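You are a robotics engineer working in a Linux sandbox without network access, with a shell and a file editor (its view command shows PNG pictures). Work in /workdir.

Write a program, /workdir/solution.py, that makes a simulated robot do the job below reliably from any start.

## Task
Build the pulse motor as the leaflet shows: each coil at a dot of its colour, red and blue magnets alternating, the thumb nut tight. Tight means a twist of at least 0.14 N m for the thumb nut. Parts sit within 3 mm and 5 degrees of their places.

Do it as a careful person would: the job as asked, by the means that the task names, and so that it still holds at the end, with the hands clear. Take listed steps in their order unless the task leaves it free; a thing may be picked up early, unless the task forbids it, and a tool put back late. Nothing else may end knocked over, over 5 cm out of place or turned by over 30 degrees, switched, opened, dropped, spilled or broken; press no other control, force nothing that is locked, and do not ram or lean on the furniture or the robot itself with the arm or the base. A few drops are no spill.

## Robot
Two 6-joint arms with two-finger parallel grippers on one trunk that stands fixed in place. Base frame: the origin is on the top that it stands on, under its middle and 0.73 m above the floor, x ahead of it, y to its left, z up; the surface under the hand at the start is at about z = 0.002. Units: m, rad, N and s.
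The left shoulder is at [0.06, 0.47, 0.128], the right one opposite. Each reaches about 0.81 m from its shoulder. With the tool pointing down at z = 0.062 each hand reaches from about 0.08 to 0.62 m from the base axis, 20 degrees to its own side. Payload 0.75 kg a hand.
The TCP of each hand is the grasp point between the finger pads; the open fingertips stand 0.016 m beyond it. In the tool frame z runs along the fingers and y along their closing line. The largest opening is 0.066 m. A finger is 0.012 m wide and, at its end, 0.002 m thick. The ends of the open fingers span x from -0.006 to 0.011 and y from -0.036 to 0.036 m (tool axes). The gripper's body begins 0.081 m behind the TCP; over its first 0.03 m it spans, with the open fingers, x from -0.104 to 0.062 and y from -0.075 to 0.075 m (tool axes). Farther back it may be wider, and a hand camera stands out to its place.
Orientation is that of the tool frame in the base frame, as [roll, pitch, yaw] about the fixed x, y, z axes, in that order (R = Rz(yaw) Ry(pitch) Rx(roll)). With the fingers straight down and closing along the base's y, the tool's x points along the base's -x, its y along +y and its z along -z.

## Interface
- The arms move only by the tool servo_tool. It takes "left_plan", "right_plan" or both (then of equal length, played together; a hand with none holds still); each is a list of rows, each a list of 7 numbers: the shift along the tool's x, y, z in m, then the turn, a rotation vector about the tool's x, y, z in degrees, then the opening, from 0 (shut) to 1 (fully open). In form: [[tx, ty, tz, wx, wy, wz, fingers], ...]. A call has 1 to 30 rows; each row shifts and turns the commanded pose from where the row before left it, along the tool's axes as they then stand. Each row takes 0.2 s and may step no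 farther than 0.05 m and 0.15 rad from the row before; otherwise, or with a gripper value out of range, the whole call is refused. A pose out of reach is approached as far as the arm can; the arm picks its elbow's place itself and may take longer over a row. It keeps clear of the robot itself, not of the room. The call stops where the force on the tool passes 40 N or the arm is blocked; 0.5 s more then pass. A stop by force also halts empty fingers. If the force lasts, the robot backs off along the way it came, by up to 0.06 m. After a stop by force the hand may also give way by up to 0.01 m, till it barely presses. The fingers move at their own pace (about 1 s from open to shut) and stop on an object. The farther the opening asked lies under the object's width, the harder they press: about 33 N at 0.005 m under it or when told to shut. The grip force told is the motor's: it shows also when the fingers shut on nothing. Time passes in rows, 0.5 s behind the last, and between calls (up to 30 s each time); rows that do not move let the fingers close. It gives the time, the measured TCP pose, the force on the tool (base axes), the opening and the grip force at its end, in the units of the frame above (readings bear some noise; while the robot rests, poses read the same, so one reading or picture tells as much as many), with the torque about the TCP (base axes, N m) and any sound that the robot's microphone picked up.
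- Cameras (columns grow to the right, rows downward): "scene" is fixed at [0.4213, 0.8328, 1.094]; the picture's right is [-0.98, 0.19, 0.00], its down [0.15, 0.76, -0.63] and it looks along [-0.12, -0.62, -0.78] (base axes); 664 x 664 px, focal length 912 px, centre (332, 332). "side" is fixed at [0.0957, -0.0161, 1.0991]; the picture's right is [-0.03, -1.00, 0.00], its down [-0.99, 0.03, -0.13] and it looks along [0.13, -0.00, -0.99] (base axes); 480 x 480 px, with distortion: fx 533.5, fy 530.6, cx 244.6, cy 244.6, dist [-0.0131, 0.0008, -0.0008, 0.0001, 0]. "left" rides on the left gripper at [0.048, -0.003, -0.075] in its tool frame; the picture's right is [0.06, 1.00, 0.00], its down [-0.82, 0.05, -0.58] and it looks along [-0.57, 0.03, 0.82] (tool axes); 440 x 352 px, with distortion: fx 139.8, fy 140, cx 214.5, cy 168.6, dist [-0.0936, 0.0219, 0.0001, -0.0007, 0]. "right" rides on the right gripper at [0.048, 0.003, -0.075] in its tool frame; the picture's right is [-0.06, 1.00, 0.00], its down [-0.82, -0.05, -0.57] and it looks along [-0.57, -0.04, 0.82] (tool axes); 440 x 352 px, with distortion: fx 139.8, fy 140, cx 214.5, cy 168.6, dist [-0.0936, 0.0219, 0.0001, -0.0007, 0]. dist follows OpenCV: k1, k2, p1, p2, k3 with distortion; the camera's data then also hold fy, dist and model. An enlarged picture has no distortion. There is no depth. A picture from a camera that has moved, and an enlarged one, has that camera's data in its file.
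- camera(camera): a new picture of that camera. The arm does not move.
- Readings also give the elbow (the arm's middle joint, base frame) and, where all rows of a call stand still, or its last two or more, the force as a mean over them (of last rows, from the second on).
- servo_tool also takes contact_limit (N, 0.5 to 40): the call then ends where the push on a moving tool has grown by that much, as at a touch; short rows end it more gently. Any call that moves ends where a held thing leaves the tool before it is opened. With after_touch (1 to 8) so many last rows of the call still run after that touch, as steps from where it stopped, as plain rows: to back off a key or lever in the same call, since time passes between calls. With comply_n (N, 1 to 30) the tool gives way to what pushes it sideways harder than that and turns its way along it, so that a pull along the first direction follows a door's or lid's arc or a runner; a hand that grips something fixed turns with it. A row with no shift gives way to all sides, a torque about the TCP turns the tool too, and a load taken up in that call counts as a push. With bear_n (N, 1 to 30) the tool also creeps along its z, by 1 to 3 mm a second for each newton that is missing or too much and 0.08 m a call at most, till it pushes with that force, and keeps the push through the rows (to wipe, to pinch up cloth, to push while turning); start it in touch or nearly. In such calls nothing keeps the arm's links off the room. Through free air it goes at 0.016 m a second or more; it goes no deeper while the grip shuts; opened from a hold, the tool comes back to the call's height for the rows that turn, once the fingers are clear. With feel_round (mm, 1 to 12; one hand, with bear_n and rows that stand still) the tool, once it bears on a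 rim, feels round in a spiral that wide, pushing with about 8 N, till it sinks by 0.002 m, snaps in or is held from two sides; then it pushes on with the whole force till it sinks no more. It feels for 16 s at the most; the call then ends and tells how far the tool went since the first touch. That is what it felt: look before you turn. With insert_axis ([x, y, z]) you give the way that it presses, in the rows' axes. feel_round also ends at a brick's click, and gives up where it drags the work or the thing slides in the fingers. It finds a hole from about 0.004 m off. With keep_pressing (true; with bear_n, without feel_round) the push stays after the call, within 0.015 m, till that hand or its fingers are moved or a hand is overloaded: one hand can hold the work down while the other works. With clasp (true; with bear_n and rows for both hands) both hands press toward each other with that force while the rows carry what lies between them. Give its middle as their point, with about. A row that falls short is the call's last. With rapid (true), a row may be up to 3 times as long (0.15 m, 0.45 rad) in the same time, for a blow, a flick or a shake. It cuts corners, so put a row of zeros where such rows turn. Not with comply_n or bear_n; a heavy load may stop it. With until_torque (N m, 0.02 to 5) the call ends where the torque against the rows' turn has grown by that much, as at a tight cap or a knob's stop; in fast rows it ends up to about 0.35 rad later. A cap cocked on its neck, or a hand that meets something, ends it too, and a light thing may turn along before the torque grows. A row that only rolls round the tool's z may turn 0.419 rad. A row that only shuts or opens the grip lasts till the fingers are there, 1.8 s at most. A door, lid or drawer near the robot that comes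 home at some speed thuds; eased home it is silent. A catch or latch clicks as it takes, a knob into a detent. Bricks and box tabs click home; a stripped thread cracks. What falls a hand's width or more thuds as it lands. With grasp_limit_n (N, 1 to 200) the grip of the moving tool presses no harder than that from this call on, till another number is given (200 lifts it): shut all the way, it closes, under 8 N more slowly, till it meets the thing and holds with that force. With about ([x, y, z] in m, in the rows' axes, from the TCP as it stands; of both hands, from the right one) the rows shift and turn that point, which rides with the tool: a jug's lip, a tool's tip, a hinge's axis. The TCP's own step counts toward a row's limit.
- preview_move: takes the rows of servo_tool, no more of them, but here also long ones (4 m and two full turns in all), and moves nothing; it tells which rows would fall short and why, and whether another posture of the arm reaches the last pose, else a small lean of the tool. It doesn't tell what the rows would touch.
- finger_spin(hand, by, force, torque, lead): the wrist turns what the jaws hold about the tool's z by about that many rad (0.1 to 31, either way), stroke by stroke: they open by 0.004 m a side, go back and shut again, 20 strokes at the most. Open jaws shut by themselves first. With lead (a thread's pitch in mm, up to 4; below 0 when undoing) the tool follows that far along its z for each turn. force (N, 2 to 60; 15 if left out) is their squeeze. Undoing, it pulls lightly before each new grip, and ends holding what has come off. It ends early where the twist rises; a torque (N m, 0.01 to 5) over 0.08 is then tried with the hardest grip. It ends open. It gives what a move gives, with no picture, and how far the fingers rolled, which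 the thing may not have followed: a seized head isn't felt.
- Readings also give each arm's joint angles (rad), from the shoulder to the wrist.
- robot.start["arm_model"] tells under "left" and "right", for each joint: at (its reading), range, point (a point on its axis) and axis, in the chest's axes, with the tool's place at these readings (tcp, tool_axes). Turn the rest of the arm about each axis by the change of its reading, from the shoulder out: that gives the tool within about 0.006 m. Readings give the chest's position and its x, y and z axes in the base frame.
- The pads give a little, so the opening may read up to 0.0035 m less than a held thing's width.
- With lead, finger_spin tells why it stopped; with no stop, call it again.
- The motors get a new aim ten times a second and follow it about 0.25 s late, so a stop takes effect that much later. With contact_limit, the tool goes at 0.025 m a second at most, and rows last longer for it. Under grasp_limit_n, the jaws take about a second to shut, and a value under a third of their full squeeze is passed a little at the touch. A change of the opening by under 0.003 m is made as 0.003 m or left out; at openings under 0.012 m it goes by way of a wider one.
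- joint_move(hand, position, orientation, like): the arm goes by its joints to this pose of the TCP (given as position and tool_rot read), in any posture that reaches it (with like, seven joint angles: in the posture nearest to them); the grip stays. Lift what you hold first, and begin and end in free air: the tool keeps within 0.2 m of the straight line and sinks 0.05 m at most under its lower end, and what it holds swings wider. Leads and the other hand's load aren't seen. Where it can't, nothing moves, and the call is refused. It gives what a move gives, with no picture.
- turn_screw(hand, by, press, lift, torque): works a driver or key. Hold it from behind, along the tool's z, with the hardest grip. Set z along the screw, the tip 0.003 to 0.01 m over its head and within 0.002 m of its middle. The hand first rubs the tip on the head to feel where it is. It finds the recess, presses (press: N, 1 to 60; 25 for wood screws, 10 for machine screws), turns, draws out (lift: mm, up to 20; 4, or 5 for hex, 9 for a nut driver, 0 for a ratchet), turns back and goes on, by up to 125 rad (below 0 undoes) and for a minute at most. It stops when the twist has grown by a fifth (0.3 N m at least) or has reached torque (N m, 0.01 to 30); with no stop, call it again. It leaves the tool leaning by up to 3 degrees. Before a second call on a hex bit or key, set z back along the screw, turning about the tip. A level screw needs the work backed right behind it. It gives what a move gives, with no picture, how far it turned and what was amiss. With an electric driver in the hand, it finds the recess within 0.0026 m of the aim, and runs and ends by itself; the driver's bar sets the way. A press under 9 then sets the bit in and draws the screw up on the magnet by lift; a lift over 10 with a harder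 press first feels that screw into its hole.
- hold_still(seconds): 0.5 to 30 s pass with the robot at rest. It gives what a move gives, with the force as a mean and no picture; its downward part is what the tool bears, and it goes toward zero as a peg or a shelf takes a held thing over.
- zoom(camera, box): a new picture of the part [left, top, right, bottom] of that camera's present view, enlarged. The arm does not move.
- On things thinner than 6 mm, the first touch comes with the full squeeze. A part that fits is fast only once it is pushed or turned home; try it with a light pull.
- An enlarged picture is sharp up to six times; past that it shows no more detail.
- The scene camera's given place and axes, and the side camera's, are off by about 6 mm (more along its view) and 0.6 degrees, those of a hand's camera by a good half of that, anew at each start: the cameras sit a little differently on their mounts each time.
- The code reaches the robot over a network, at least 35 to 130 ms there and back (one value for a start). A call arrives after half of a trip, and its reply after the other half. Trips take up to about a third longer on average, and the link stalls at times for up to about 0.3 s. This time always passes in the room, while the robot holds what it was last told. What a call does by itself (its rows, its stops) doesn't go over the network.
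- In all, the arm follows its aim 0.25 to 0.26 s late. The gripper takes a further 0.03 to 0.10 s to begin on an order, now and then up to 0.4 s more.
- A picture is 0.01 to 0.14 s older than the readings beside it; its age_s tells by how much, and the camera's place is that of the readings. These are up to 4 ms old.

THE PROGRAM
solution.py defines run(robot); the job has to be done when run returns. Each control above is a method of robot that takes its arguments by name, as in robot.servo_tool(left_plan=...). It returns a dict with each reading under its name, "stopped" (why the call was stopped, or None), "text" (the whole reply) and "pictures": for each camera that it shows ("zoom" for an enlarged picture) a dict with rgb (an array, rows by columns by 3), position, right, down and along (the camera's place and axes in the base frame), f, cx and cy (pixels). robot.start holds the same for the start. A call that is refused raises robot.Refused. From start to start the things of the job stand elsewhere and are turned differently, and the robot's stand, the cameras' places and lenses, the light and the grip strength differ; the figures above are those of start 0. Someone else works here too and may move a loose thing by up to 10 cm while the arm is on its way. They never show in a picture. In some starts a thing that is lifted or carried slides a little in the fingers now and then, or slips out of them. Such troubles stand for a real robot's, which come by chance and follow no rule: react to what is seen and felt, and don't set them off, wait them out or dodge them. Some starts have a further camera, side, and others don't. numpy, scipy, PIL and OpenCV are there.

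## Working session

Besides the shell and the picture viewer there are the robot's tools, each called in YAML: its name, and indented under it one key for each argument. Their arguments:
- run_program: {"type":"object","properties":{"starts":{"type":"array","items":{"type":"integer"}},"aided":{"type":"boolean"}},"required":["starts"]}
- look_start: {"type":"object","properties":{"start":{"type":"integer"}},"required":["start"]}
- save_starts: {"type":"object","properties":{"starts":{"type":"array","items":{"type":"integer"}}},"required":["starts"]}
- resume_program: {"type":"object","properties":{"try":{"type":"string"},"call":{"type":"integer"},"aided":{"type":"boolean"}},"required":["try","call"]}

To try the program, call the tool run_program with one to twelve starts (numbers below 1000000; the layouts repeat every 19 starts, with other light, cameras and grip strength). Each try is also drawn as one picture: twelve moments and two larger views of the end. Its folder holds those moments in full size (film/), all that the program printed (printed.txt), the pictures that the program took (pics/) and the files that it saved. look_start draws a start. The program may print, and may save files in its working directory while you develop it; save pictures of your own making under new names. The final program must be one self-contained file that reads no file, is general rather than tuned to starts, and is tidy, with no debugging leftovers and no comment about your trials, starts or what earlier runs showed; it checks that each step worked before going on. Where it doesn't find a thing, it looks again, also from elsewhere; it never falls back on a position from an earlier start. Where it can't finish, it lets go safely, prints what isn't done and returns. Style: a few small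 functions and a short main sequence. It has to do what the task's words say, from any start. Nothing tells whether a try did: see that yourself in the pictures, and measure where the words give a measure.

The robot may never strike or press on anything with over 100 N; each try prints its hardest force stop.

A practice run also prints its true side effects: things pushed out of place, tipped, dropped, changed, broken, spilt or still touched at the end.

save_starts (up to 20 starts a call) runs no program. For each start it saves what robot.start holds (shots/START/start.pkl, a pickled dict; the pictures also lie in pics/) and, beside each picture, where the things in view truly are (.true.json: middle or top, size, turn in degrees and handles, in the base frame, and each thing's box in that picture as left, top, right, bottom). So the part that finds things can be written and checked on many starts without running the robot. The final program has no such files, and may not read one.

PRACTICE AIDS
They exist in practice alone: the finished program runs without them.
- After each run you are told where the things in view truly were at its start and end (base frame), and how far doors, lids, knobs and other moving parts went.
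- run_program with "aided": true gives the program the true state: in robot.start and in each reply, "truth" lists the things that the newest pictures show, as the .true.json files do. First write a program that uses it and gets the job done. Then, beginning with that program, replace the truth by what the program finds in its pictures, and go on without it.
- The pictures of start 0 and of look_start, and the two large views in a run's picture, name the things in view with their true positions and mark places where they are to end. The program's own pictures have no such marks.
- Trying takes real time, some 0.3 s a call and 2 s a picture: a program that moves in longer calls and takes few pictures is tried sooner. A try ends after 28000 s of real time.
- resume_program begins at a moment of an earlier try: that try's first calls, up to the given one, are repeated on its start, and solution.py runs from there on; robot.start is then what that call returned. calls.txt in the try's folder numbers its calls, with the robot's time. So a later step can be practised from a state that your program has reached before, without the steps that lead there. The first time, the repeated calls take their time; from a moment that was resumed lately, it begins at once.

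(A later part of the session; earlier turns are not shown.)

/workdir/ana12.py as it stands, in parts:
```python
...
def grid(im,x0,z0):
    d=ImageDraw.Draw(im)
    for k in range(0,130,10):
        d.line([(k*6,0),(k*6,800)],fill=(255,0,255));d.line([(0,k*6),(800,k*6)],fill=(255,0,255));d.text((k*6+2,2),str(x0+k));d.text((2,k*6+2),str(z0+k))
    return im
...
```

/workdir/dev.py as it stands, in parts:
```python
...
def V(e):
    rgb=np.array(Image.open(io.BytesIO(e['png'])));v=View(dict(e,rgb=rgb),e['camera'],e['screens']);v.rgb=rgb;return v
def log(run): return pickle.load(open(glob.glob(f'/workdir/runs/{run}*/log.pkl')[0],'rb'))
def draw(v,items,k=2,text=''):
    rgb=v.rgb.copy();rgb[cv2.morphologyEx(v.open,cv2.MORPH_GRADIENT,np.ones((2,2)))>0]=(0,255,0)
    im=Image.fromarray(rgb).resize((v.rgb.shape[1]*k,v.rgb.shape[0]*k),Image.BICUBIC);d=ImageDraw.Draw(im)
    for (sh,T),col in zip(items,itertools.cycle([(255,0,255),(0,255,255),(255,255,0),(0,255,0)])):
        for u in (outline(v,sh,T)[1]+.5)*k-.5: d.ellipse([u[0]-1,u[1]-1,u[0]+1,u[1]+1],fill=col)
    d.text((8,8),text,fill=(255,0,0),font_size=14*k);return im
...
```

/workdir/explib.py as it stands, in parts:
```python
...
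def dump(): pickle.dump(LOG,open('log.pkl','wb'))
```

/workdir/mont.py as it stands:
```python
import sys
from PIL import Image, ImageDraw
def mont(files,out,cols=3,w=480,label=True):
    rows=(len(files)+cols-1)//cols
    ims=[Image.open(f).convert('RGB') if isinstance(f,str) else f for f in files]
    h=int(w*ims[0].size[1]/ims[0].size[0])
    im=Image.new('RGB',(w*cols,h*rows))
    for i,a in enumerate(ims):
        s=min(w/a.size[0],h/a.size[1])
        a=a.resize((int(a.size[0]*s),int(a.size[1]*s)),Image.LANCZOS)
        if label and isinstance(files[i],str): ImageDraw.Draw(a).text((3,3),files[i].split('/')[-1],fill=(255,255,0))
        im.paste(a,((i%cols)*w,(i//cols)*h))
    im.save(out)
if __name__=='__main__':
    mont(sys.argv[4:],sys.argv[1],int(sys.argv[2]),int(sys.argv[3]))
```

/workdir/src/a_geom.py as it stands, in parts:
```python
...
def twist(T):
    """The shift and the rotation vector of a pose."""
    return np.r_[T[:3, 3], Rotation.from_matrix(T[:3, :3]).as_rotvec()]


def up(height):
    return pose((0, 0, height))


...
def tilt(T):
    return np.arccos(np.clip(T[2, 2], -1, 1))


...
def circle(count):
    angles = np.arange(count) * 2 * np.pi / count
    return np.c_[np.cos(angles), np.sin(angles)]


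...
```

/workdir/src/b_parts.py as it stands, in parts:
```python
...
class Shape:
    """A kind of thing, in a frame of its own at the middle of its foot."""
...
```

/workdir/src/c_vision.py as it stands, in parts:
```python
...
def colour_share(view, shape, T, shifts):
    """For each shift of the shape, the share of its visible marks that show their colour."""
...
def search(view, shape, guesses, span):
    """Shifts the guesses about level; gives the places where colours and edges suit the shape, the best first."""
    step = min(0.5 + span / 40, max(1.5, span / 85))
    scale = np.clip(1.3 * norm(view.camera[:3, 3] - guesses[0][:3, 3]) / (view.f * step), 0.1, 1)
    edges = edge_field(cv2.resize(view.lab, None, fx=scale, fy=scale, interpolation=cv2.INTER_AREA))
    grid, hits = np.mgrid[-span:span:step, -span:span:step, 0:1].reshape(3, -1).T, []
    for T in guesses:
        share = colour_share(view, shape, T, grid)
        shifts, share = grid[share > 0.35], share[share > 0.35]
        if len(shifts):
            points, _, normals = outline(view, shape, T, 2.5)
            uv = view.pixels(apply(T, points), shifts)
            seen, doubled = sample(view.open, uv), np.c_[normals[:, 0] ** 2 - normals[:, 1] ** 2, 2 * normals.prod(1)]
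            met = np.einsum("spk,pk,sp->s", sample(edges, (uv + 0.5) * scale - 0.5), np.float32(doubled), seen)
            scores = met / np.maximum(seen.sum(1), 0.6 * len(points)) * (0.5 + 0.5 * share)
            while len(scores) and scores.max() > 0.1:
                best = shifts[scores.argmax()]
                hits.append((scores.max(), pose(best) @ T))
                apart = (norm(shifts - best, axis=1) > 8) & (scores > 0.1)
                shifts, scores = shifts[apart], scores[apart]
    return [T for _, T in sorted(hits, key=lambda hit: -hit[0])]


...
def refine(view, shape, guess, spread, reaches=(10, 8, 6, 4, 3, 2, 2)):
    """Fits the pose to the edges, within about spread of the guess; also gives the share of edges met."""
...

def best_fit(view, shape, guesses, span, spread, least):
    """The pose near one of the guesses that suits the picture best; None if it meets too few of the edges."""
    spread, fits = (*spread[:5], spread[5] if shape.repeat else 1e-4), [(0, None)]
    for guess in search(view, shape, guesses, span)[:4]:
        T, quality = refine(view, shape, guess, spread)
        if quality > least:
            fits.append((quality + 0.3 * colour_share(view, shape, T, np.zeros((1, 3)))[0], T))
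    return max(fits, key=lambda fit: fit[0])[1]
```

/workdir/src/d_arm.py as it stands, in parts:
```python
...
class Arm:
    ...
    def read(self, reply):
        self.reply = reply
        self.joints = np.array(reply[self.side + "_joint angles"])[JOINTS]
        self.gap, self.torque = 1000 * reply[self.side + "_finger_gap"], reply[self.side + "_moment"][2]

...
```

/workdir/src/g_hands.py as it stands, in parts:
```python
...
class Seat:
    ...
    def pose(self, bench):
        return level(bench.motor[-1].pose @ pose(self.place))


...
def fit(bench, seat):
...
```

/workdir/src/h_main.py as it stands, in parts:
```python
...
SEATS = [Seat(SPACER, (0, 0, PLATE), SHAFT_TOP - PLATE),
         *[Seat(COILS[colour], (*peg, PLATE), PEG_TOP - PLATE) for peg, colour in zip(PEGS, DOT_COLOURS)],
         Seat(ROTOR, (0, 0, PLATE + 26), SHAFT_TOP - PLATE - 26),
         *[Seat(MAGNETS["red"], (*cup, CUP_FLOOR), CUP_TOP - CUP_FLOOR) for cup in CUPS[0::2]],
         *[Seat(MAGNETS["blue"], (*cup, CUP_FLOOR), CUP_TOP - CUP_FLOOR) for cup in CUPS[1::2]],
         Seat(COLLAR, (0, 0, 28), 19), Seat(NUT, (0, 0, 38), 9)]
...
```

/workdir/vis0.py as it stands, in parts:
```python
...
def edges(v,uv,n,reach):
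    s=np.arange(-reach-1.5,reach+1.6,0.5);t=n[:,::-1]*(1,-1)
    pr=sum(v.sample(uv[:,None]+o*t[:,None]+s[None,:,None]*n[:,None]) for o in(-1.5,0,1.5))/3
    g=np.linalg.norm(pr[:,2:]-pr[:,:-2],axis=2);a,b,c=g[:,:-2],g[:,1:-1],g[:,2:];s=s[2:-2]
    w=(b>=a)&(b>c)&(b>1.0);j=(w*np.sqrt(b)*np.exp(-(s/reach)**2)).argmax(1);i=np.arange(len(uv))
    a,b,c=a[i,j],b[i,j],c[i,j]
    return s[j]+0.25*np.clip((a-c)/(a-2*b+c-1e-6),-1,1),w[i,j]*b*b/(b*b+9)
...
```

```bash
cd /workdir && grep -A62 "^spacer cost" runs/013_start6/printed.txt | cut -c1-130 | head -48; echo ....; grep -B16 -A12 "yellow coil does not slide" runs/013_start7/printed.txt | cut -c1-130
```

```text
spacer cost 1.5 left lean 11 None call 93
   [pic 53 spacer q [0.94]]
  seen [ 1.06 -0.26  1.68 -0.01  0.14 -0.  ] [506.68 293.4    0.33]
  at [-0.55 -0.83 -0.41]
   [pic 54 spacer q [0.77, 0.7, 0.76, 0.7]]
  load [ -1.48   0.28   2.1   -1.01 -11.35  -0.28] 16.8
   [pic 55 base q [0.8, 0.71, 0.7, 0.79]]
  host [  -0.53    0.58    0.21   -0.28   -0.05 -179.06] [290.   -54.96   2.9 ]
   [pic 56 spacer q [0.62, 0.54, 0.69, 0.6]]
  load [ 0.69 -0.26 -0.04  2.27  6.33  0.86] 16.8
   sink [-0.23  0.83 70.15] [-3.2, 9.8, 0.1]
   sink [ 1.01  0.81 70.9 ] [-4.4, 13.7, 1.6]
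   sink [ 0.72  0.43 70.74] [-3.3, 9.9, 4.6]
   sink [ 0.6  -0.11 69.39] [-2.9, 9.7, 4.5]
   sink [ 1.09 -1.42 70.31] [-2.2, 8.4, 5.0]
Trying again: the spacer does not slide on.
   at call 112
STATE t113 113 178.6
   [pic 57 base q [0.79, 0.7, 0.8, 0.7]]
  host [-0.45 -0.57 -0.47 -0.06  0.12 -0.13] [289.44 -54.49   2.43]
   [pic 58 spacer q [1.0, 1.0, 1.0, 0.88]]
  load [ 0.52  0.16 -0.7  -0.62 -5.73 -0.16] 16.8
   sink [ 0.4   0.15 72.92] [-0.9, 0.6, 0.4]
   sink [ 0.71  1.64 69.2 ] [-3.3, 4.0, -0.7]
   sink [ 0.05  0.79 68.43] [-4.7, 6.8, -1.6]
   sink [-0.14  0.31 66.38] [-4.4, 7.3, -0.6]
   [pic 59 spacer q [0.67]]
  placed (array([0.73, 1.16, 0.1 ]), np.float64(0.9))
STATE s1 128 196.1
yellow coil cost 1.3 right lean 0 None call 128
   [pic 60 yellow coil q [0.92, 0.12]]
  seen [ 0.13  0.83  1.11  0.11  0.05 -0.  ] [111.77 -31.81   2.07]
  at [ 0.46 -0.98 -1.06]
   [pic 61 yellow coil q [0.97, 0.97, 0.56, 0.45]]
  load [-0.1   0.25  1.68  0.11  0.86 -0.  ] 32.9
   [pic 62 base q [0.89, 0.81, 0.89, 0.9]]
  host [ 0.6   1.65 -0.47 -0.01 -0.03  0.09] [291.07 -55.14   1.96]
   [pic 63 yellow coil q [0.9, 0.52, 0.54, 0.9]]
  load [ 0.02  0.    0.02  0.04  0.06 -0.  ] 32.9
   sink [-0.86 -0.67 22.11] [-3.0, -4.0, -1.0]
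   sink [-0.38  0.47 20.16] [-4.0, -5.2, 0.5]
   sink [-0.37  0.11 17.4 ] [-3.6, -4.7, -1.2]
   sink [-0.75  0.37 14.36] [-3.1, -4.8, 0.0]
   [pic 64 yellow coil q [0.92]]
  placed (array([-0.72, -0.12,  0.  ]), np.float64(0.4))
STATE s2 149 225.1
green coil cost 1.7 right lean 11 None call 149
   [pic 65 green coil q [0.78]]
....
   [pic 66 yellow coil q [0.92]]
  seen [-1.16  0.62  0.86  0.16 -0.11 -0.  ] [477.86 200.1    1.98]
  at [0.14 0.54 0.19]
   [pic 67 yellow coil q [0.85, 0.85, 0.85, 0.85]]
  load [ 0.71  0.06 -1.91  0.52  0.4   0.11] 33.1
   [pic 68 base q [0.9, 0.81, 0.9, 0.81]]
  host [ 0.61  0.29  0.94  0.03 -0.09  0.07] [329.44 -17.68   2.54]
   [pic 69 yellow coil q [0.92, 0.71, 0.92, 0.92]]
  load [ 0.09 -0.02 -0.12 -0.08  0.04  0.06] 33.1
   sink [-0.2   0.7  25.05] [-4.0, 6.8, 0.0]
   sink [ 0.95  0.35 21.92] [-5.6, 10.4, -1.6]
   sink [-0.07  0.36 19.35] [-6.6, 11.5, -1.4]
   sink [ 0.08  0.1  18.82] [-5.6, 11.6, 0.5]
   sink [ 0.08  0.1  18.82] [-2.4, 5.9, 4.0]
   sink [-0.7   0.16 18.84] [-5.8, 14.0, 4.3]
   sink [-0.41 -0.46 19.58] [-5.1, 10.2, 7.9]
Trying again: the yellow coil does not slide on.
   at call 142
STATE t143 143 207.2
   [pic 70 base q [0.91, 0.82, 0.91, 0.82]]
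  host [-0.1   0.15 -0.08 -0.03  0.08 -0.02] [329.6  -17.6    2.47]
   [pic 71 yellow coil q [0.66, 0.88, 0.89, 0.88]]
  load [ 0.01 -0.01 -0.06 -0.35 -0.91 -0.08] 33.1
   sink [ 0.01 -0.77 23.48] [-5.9, 11.0, -1.8]
   sink [ 0.31 -0.05 21.87] [-5.2, 9.7, -2.7]
   sink [ 1.27 -0.86 21.43] [-4.6, 7.5, -1.3]
   sink [-0.37  0.27 19.52] [-0.4, 2.4, 0.7]
   sink [-0.99  0.92 14.21] [-5.0, 11.3, -1.0]
   [pic 72 yellow coil q [0.94]]
```

```bash
cd /workdir && cat > ds.py <<'EOF'
# dataset of (view, shape, best pose, q) from logs
from dev import *
from multiprocessing import Pool
rng=np.random.default_rng(0)
def one(run):
    L=log(run);out=[]
    for i,e in enumerate(L):
        if not e['fits']: continue
        names={f[0]['name'] for f in e['fits']}
        f=max(e['fits'],key=lambda f:f[3]);sh=Shape(**f[0])
        if len(names)>1 or sh.name in('leaflet','base'): continue
        d=norm(e['camera'][:3,3]-f[2][:3,3])
        if d>170: continue
        v=V(e);best=(f[3],f[2])
        for k in range(6 if f[3]>0.85 else 60):
            g=best[1]@pose(rng.normal(0,2,3),np.r_[rng.normal(0,.06,2),0])
            T,q=refine(v,sh,g,(5,5,5,.15,.15,.1 if sh.repeat else 1e-4),(20,14,10,8,6,4,3,2,2))
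            if q>best[0]+0.02: best=(q,T)
        out.append((run,i,f[0],best[1],best[0],f[3],d,colour_share(v,sh,best[1],np.zeros((1,3)))[0]))
    return out
if __name__=='__main__':
    runs=[r.split('/')[-1] for r in sorted(glob.glob('runs/010*')+glob.glob('runs/013*'))]
    D=sum(Pool(2).map(one,runs),[]);pickle.dump(D,open('ds.pkl','wb'))
    for n in sorted({d[2]['name'] for d in D}):
        X=[d for d in D if d[2]['name']==n];print(n,len(X),'q',np.sort([d[4] for d in X])[:5],'share',np.sort([d[7] for d in X])[:6])
    for d in D:
        if d[4]>d[5]+0.06: print(d[0],d[1],d[2]['name'],'%.2f -> %.2f share %.2f'%(d[5],d[4],d[7]))
EOF
time python3 ds.py
```

```text
blue magnet 56 q [0.55 0.69 0.7  0.72 0.72] share [0.65 0.77 0.78 0.78 0.82 0.85]
collar 28 q [0.78 0.84 0.85 0.85 0.87] share [0.81 0.87 0.88 0.92 0.92 0.92]
green coil 66 q [0.77 0.79 0.8  0.8  0.82] share [0.43 0.66 0.66 0.75 0.75 0.78]
red magnet 56 q [0.54 0.61 0.72 0.75 0.75] share [0.75 0.77 0.81 0.81 0.86 0.9 ]
rotor 28 q [0.79 0.79 0.8  0.85 0.89] share [1. 1. 1. 1. 1. 1.]
spacer 33 q [0.7  0.71 0.72 0.78 0.79] share [0.31 0.33 0.43 0.57 0.57 0.62]
thumb nut 63 q [0.46 0.73 0.73 0.74 0.76] share [0.27 0.67 0.75 0.79 0.83 0.84]
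white coil 72 q [0.59 0.8  0.82 0.82 0.83] share [0.17 0.25 0.32 0.33 0.33 0.33]
yellow coil 65 q [0.78 0.78 0.79 0.82 0.83] share [0.38 0.68 0.72 0.75 0.77 0.78]
013_start1 98 white coil 0.49 -> 0.95 share 0.33
013_start1 100 white coil 0.48 -> 0.97 share 0.33
013_start1 102 white coil 0.49 -> 0.96 share 0.25
013_start1 104 white coil 0.48 -> 0.96 share 0.33
013_start1 106 white coil 0.49 -> 0.96 share 0.33
013_start3 86 white coil 0.80 -> 0.92 share 1.00
013_start3 134 thumb nut 0.27 -> 0.46 share 0.27
013_start4 88 white coil 0.51 -> 0.96 share 0.92
013_start6 54 spacer 0.77 -> 0.94 share 0.98
013_start6 56 spacer 0.69 -> 1.00 share 0.84
013_start6 65 green coil 0.78 -> 0.89 share 0.97
013_start6 66 green coil 0.70 -> 0.77 share 0.83
013_start6 68 green coil 0.62 -> 0.99 share 1.00
013_start6 70 green coil 0.68 -> 0.80 share 0.84
013_start6 72 green coil 0.62 -> 0.99 share 1.00
013_start6 89 white coil 0.61 -> 0.97 share 0.92
013_start7 81 white coil 0.70 -> 0.95 share 1.00
013_start7 96 white coil 0.81 -> 0.89 share 0.91
013_start7 137 thumb nut 0.45 -> 0.81 share 0.98
013_start7 138 thumb nut 0.35 -> 0.81 share 1.00
real	1m27.145s
user	2m48.806s
sys	0m0.217s
```

```bash
cd /workdir && cat > x.py <<'EOF'
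from dev import *
D=pickle.load(open('ds.pkl','rb'));ims=[]
for d in D:
    if d[4]>d[5]+0.06 and d[1] not in (100,102,104,106):
        e=log(d[0])[d[1]];v=V(e);sh=Shape(**d[2])
        T,q=refine(v,sh,d[3],(3,3,3,.1,.1,1e-4))
        print(d[0],d[1],sh.name,'stay q %.2f'%q,'guess offs',[ (twist(inv(d[3])@f[1])*[1,1,1,57,57,0]).round(0)[:5].astype(int).tolist() for f in e['fits']])
        f=max(e['fits'],key=lambda f:f[3])
        if len(ims)<12: ims.append(draw(v,[(sh,f[2])],2,f'{d[0][4:]} {d[1]}'))
mont(ims[3:11],'v/a.png',4,400)
EOF
python3 x.py
```

```text
013_start1 98 white coil stay q 0.95 guess offs [[3, -3, -3, -7, -5], [0, -1, 0, -7, -5], [4, -4, -5, -7, -5]]
013_start3 86 white coil stay q 0.91 guess offs [[-1, 0, -1, 1, 4]]
013_start3 134 thumb nut stay q 0.44 guess offs [[1, -3, 19, 8, 22], [1, -4, 22, 8, 22], [2, 0, 17, 8, 22], [0, -3, 16, 8, 22]]
013_start4 88 white coil stay q 0.96 guess offs [[2, 2, -1, 5, -4], [9, -2, -1, 5, -4], [-6, 5, -1, 5, -4]]
013_start6 54 spacer stay q 0.94 guess offs [[-1, 4, -1, 8, 2], [-2, 5, -4, 8, 2], [1, -1, 1, 0, -1], [-1, 3, 2, 8, 2]]
013_start6 56 spacer stay q 1.00 guess offs [[-2, 5, -1, 10, 4], [-2, 5, -3, 10, 4], [-3, 8, 0, 18, 7], [-4, 9, -2, 18, 7]]
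013_start6 65 green coil stay q 0.89 guess offs [[1, -1, 0, -1, -2]]
013_start6 66 green coil stay q 0.77 guess offs [[1, -2, -3, -3, -2], [1, -1, 0, -3, -2], [2, -7, -5, -11, -5], [2, -4, -2, -11, -5]]
013_start6 68 green coil stay q 0.99 guess offs [[1, -2, -1, -6, -1], [1, -3, -3, -6, -1], [2, -7, -2, -14, -4], [2, -8, -5, -14, -4]]
013_start6 70 green coil stay q 0.79 guess offs [[-1, -3, -2, -6, 1], [-1, -2, 1, -6, 1], [1, -5, -1, -14, -1], [1, -8, -6, -14, -1]]
013_start6 72 green coil stay q 0.99 guess offs [[1, -2, -1, -6, -1], [2, -7, -2, -14, -4], [1, -3, -3, -6, -1], [2, -8, -5, -14, -4]]
013_start6 89 white coil stay q 0.97 guess offs [[2, 1, -1, 0, -6], [10, 9, -1, 0, -6], [2, 10, -1, 0, -6], [-3, -4, -1, 0, -6]]
013_start7 81 white coil stay q 0.95 guess offs [[1, 0, 0, 0, 0], [-4, 1, -3, 3, 8], [-3, 1, 0, 3, 8], [-1, 1, 3, 3, 8]]
013_start7 96 white coil stay q 0.81 guess offs [[0, 0, 0, 0, 0], [-2, 0, 0, 0, 8], [-4, 0, -3, 0, 8], [0, 0, -3, 0, 0]]
013_start7 137 thumb nut stay q 0.80 guess offs [[-1, 0, 5, 0, 0], [-2, 0, 7, 0, 0], [-4, -2, 9, 0, 0], [1, 0, 11, 0, 0]]
013_start7 138 thumb nut stay q 0.81 guess offs [[-6, 0, 9, 0, 0], [-4, -2, 13, 0, 0], [-6, 0, 11, 0, 0], [-6, 0, 15, 0, 0]]
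```

View /workdir/v/a.png

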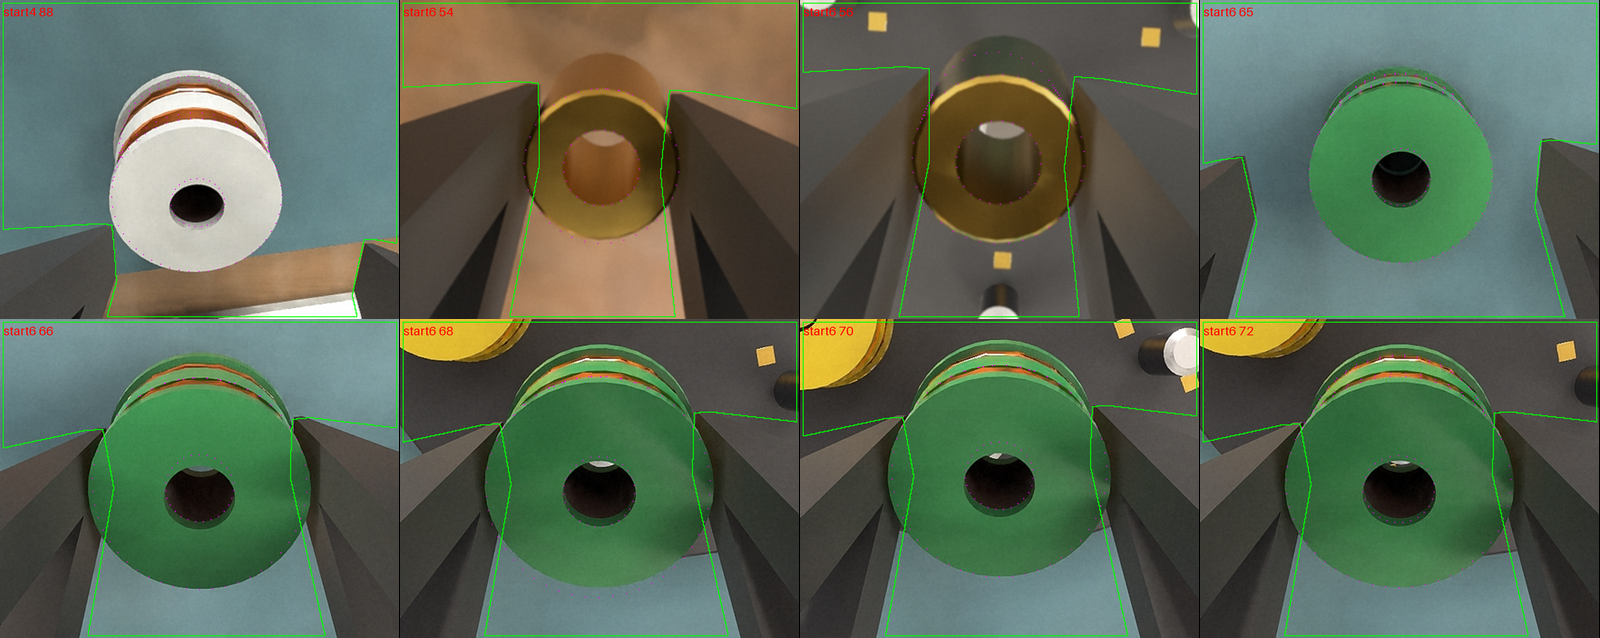

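```bash
cd /workdir && cat > bench_fit.py <<'EOF'
from dev import *
from multiprocessing import Pool
D=[d for d in pickle.load(open('ds.pkl','rb')) if d[4]>0.65 and d[2]['name']!='rotor']
LOGS={r:log(r) for r in {d[0] for d in D}}
SH={s.shape.name:s.shape for s in SEATS}
def one(k):
    d=D[k];rng=np.random.default_rng(k);v=V(LOGS[d[0]][d[1]]);sh=SH[d[2]['name']];mid=up(sh.height/2)
    g=pose(rng.uniform(-1,1,3)*[5,5,6])@d[3]@mid@pose(turn=np.r_[rng.normal(0,.08,2),0])@inv(mid)
    t=time.time();T=locate(v,sh,g);t=time.time()-t
    if T is None: return k,99,99,t
    E=inv(d[3]@mid)@T@mid
    return k,norm(E[:3,3]),np.degrees(tilt(E)),t
def locate(v,sh,g): return best_fit(v,sh,[up(z)@g for z in (0,-4,4)],9,(5,5,5,.1,.1,.1),0.5)
if __name__=='__main__':
    R=np.array(Pool(2).map(one,range(0,len(D),2)))
    bad=(R[:,1]>0.8)|(R[:,2]>2)
    print('n',len(R),'bad',bad.sum(),'none',(R[:,1]==99).sum(),'t %.2f'%R[:,3].mean(),'median',np.median(R[:,1:3],0))
    for r in R[bad][:14]: d=D[int(r[0])];print('  ',d[0],d[1],d[2]['name'],'q %.2f'%d[4],r[1:3])
EOF
export OMP_NUM_THREADS=1 OPENBLAS_NUM_THREADS=1; python3 bench_fit.py | head -1
python3 - <<'EOF'
p='src/c_vision.py';s=open(p).read()
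s=s.replace('''        shifts, share = grid[share > 0.35], share[share > 0.35]
''','''        shifts, share = grid[share > min(0.35, span / 100)], share[share > min(0.35, span / 100)]
''')
a=s.index('def best_fit')
s=s[:a]+'''def polish(view, shape, T, quality, spread):
    """Tips a fitted shape this way and that about its top, for as long as that lets it meet more edges."""
    top, before = up(shape.height), 0
    while quality > before + 0.02:
        starts = [T @ top @ pose(turn=(x, y, 0)) @ inv(top) for x, y in [(0, 0), *0.11 * circle(6)]]
        before, fits = quality, [(T, quality)] + [refine(view, shape, start, spread) for start in starts]
        T, quality = max(fits, key=lambda fit: fit[1])
    return T, quality


def best_fit(view, shape, guesses, span, spread, least):
    """The pose near one of the guesses that suits the picture best; None if it meets too few of the edges."""
    spread = (*spread[:5], spread[5] if shape.repeat else 1e-4)
    fits = [refine(view, shape, guess, spread) for guess in guesses[:1] + search(view, shape, guesses, span)[:4]]
    T, quality = max(fits, key=lambda fit: fit[1] + 0.3 * colour_share(view, shape, fit[0], np.zeros((1, 3)))[0])
    if not shape.repeat:
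        T, quality = polish(view, shape, T, quality, spread)
    return T if quality > least else None
'''
open(p,'w').write(s)
EOF
python3 bench_fit.py
```

```text
n 217 bad 58 none 17 t 0.05 median [0.01 0.03]
n 217 bad 18 none 2 t 0.16 median [0.01 0.02]
   010_start11 72 yellow coil q 0.85 [3.6  6.65]
   010_start11 85 white coil q 0.97 [99. 99.]
   010_start14 73 yellow coil q 0.91 [0.54 2.52]
   010_start14 109 blue magnet q 0.75 [2.76 5.02]
   010_start14 114 blue magnet q 0.81 [2.63 4.79]
   013_start1 93 green coil q 0.97 [6.19 3.68]
   013_start2 73 yellow coil q 0.91 [ 4.97 18.84]
   013_start2 118 blue magnet q 0.73 [2.   4.25]
   013_start2 123 blue magnet q 0.79 [99. 99.]
   013_start3 108 red magnet q 0.88 [3.86 3.52]
   013_start4 109 red magnet q 0.81 [2.67 4.58]
   013_start6 59 spacer q 0.70 [0.72 3.3 ]
   013_start6 85 green coil q 0.91 [0.51 2.48]
   013_start6 100 red magnet q 0.90 [2.62 4.73]
```

```bash
cd /workdir && export OMP_NUM_THREADS=1 OPENBLAS_NUM_THREADS=1; python3 - <<'EOF'
p='src/c_vision.py';s=open(p).read()
a=s.index('def polish')
s=s[:a]+'''def tipped(shape, T):
    """A pose, and the same tipped a little to all sides about the shape's top."""
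    return [T @ pose((0, 0, shape.height), (x, y, 0)) @ up(-shape.height) for x, y in [(0, 0), *0.11 * circle(6)]]


def best_fit(view, shape, guesses, span, spread, least):
    """The pose near one of the guesses that suits the picture best; None if it meets too few of the edges."""
    def best(starts):
        fits = [refine(view, shape, T, (*spread[:5], spread[5] if shape.repeat else 1e-4)) for T in starts]
        return max(fits, key=lambda fit: fit[1] + 0.2 * colour_share(view, shape, fit[0], np.zeros((1, 3)))[0])

    if shape.repeat:
        T, quality = best(guesses[:1] + search(view, shape, guesses, span)[:5])
    else:
        guesses, before = [T for guess in guesses for T in tipped(shape, guess)], 0
        T, quality = best(guesses[:1] + search(view, shape, guesses, span)[:10])
        while quality > before + 0.02:
            ray = T[:3, 3] - view.camera[:3, 3]
            before, (T, quality) = quality, best(tipped(shape, T) + [pose(far * ray) @ T for far in (-0.03, 0.03)])
    return T if quality > least else None
'''
open(p,'w').write(s)
EOF
python3 bench_fit.py
```

```text
n 217 bad 5 none 0 t 0.28 median [0.01 0.02]
   010_start11 129 collar q 1.00 [0.24 3.13]
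   013_start1 65 spacer q 0.72 [1.16 2.67]
   013_start1 88 yellow coil q 0.96 [11.39  0.83]
   013_start2 126 blue magnet q 0.78 [1.05 3.01]
   013_start6 105 red magnet q 0.96 [1.68 5.06]
```

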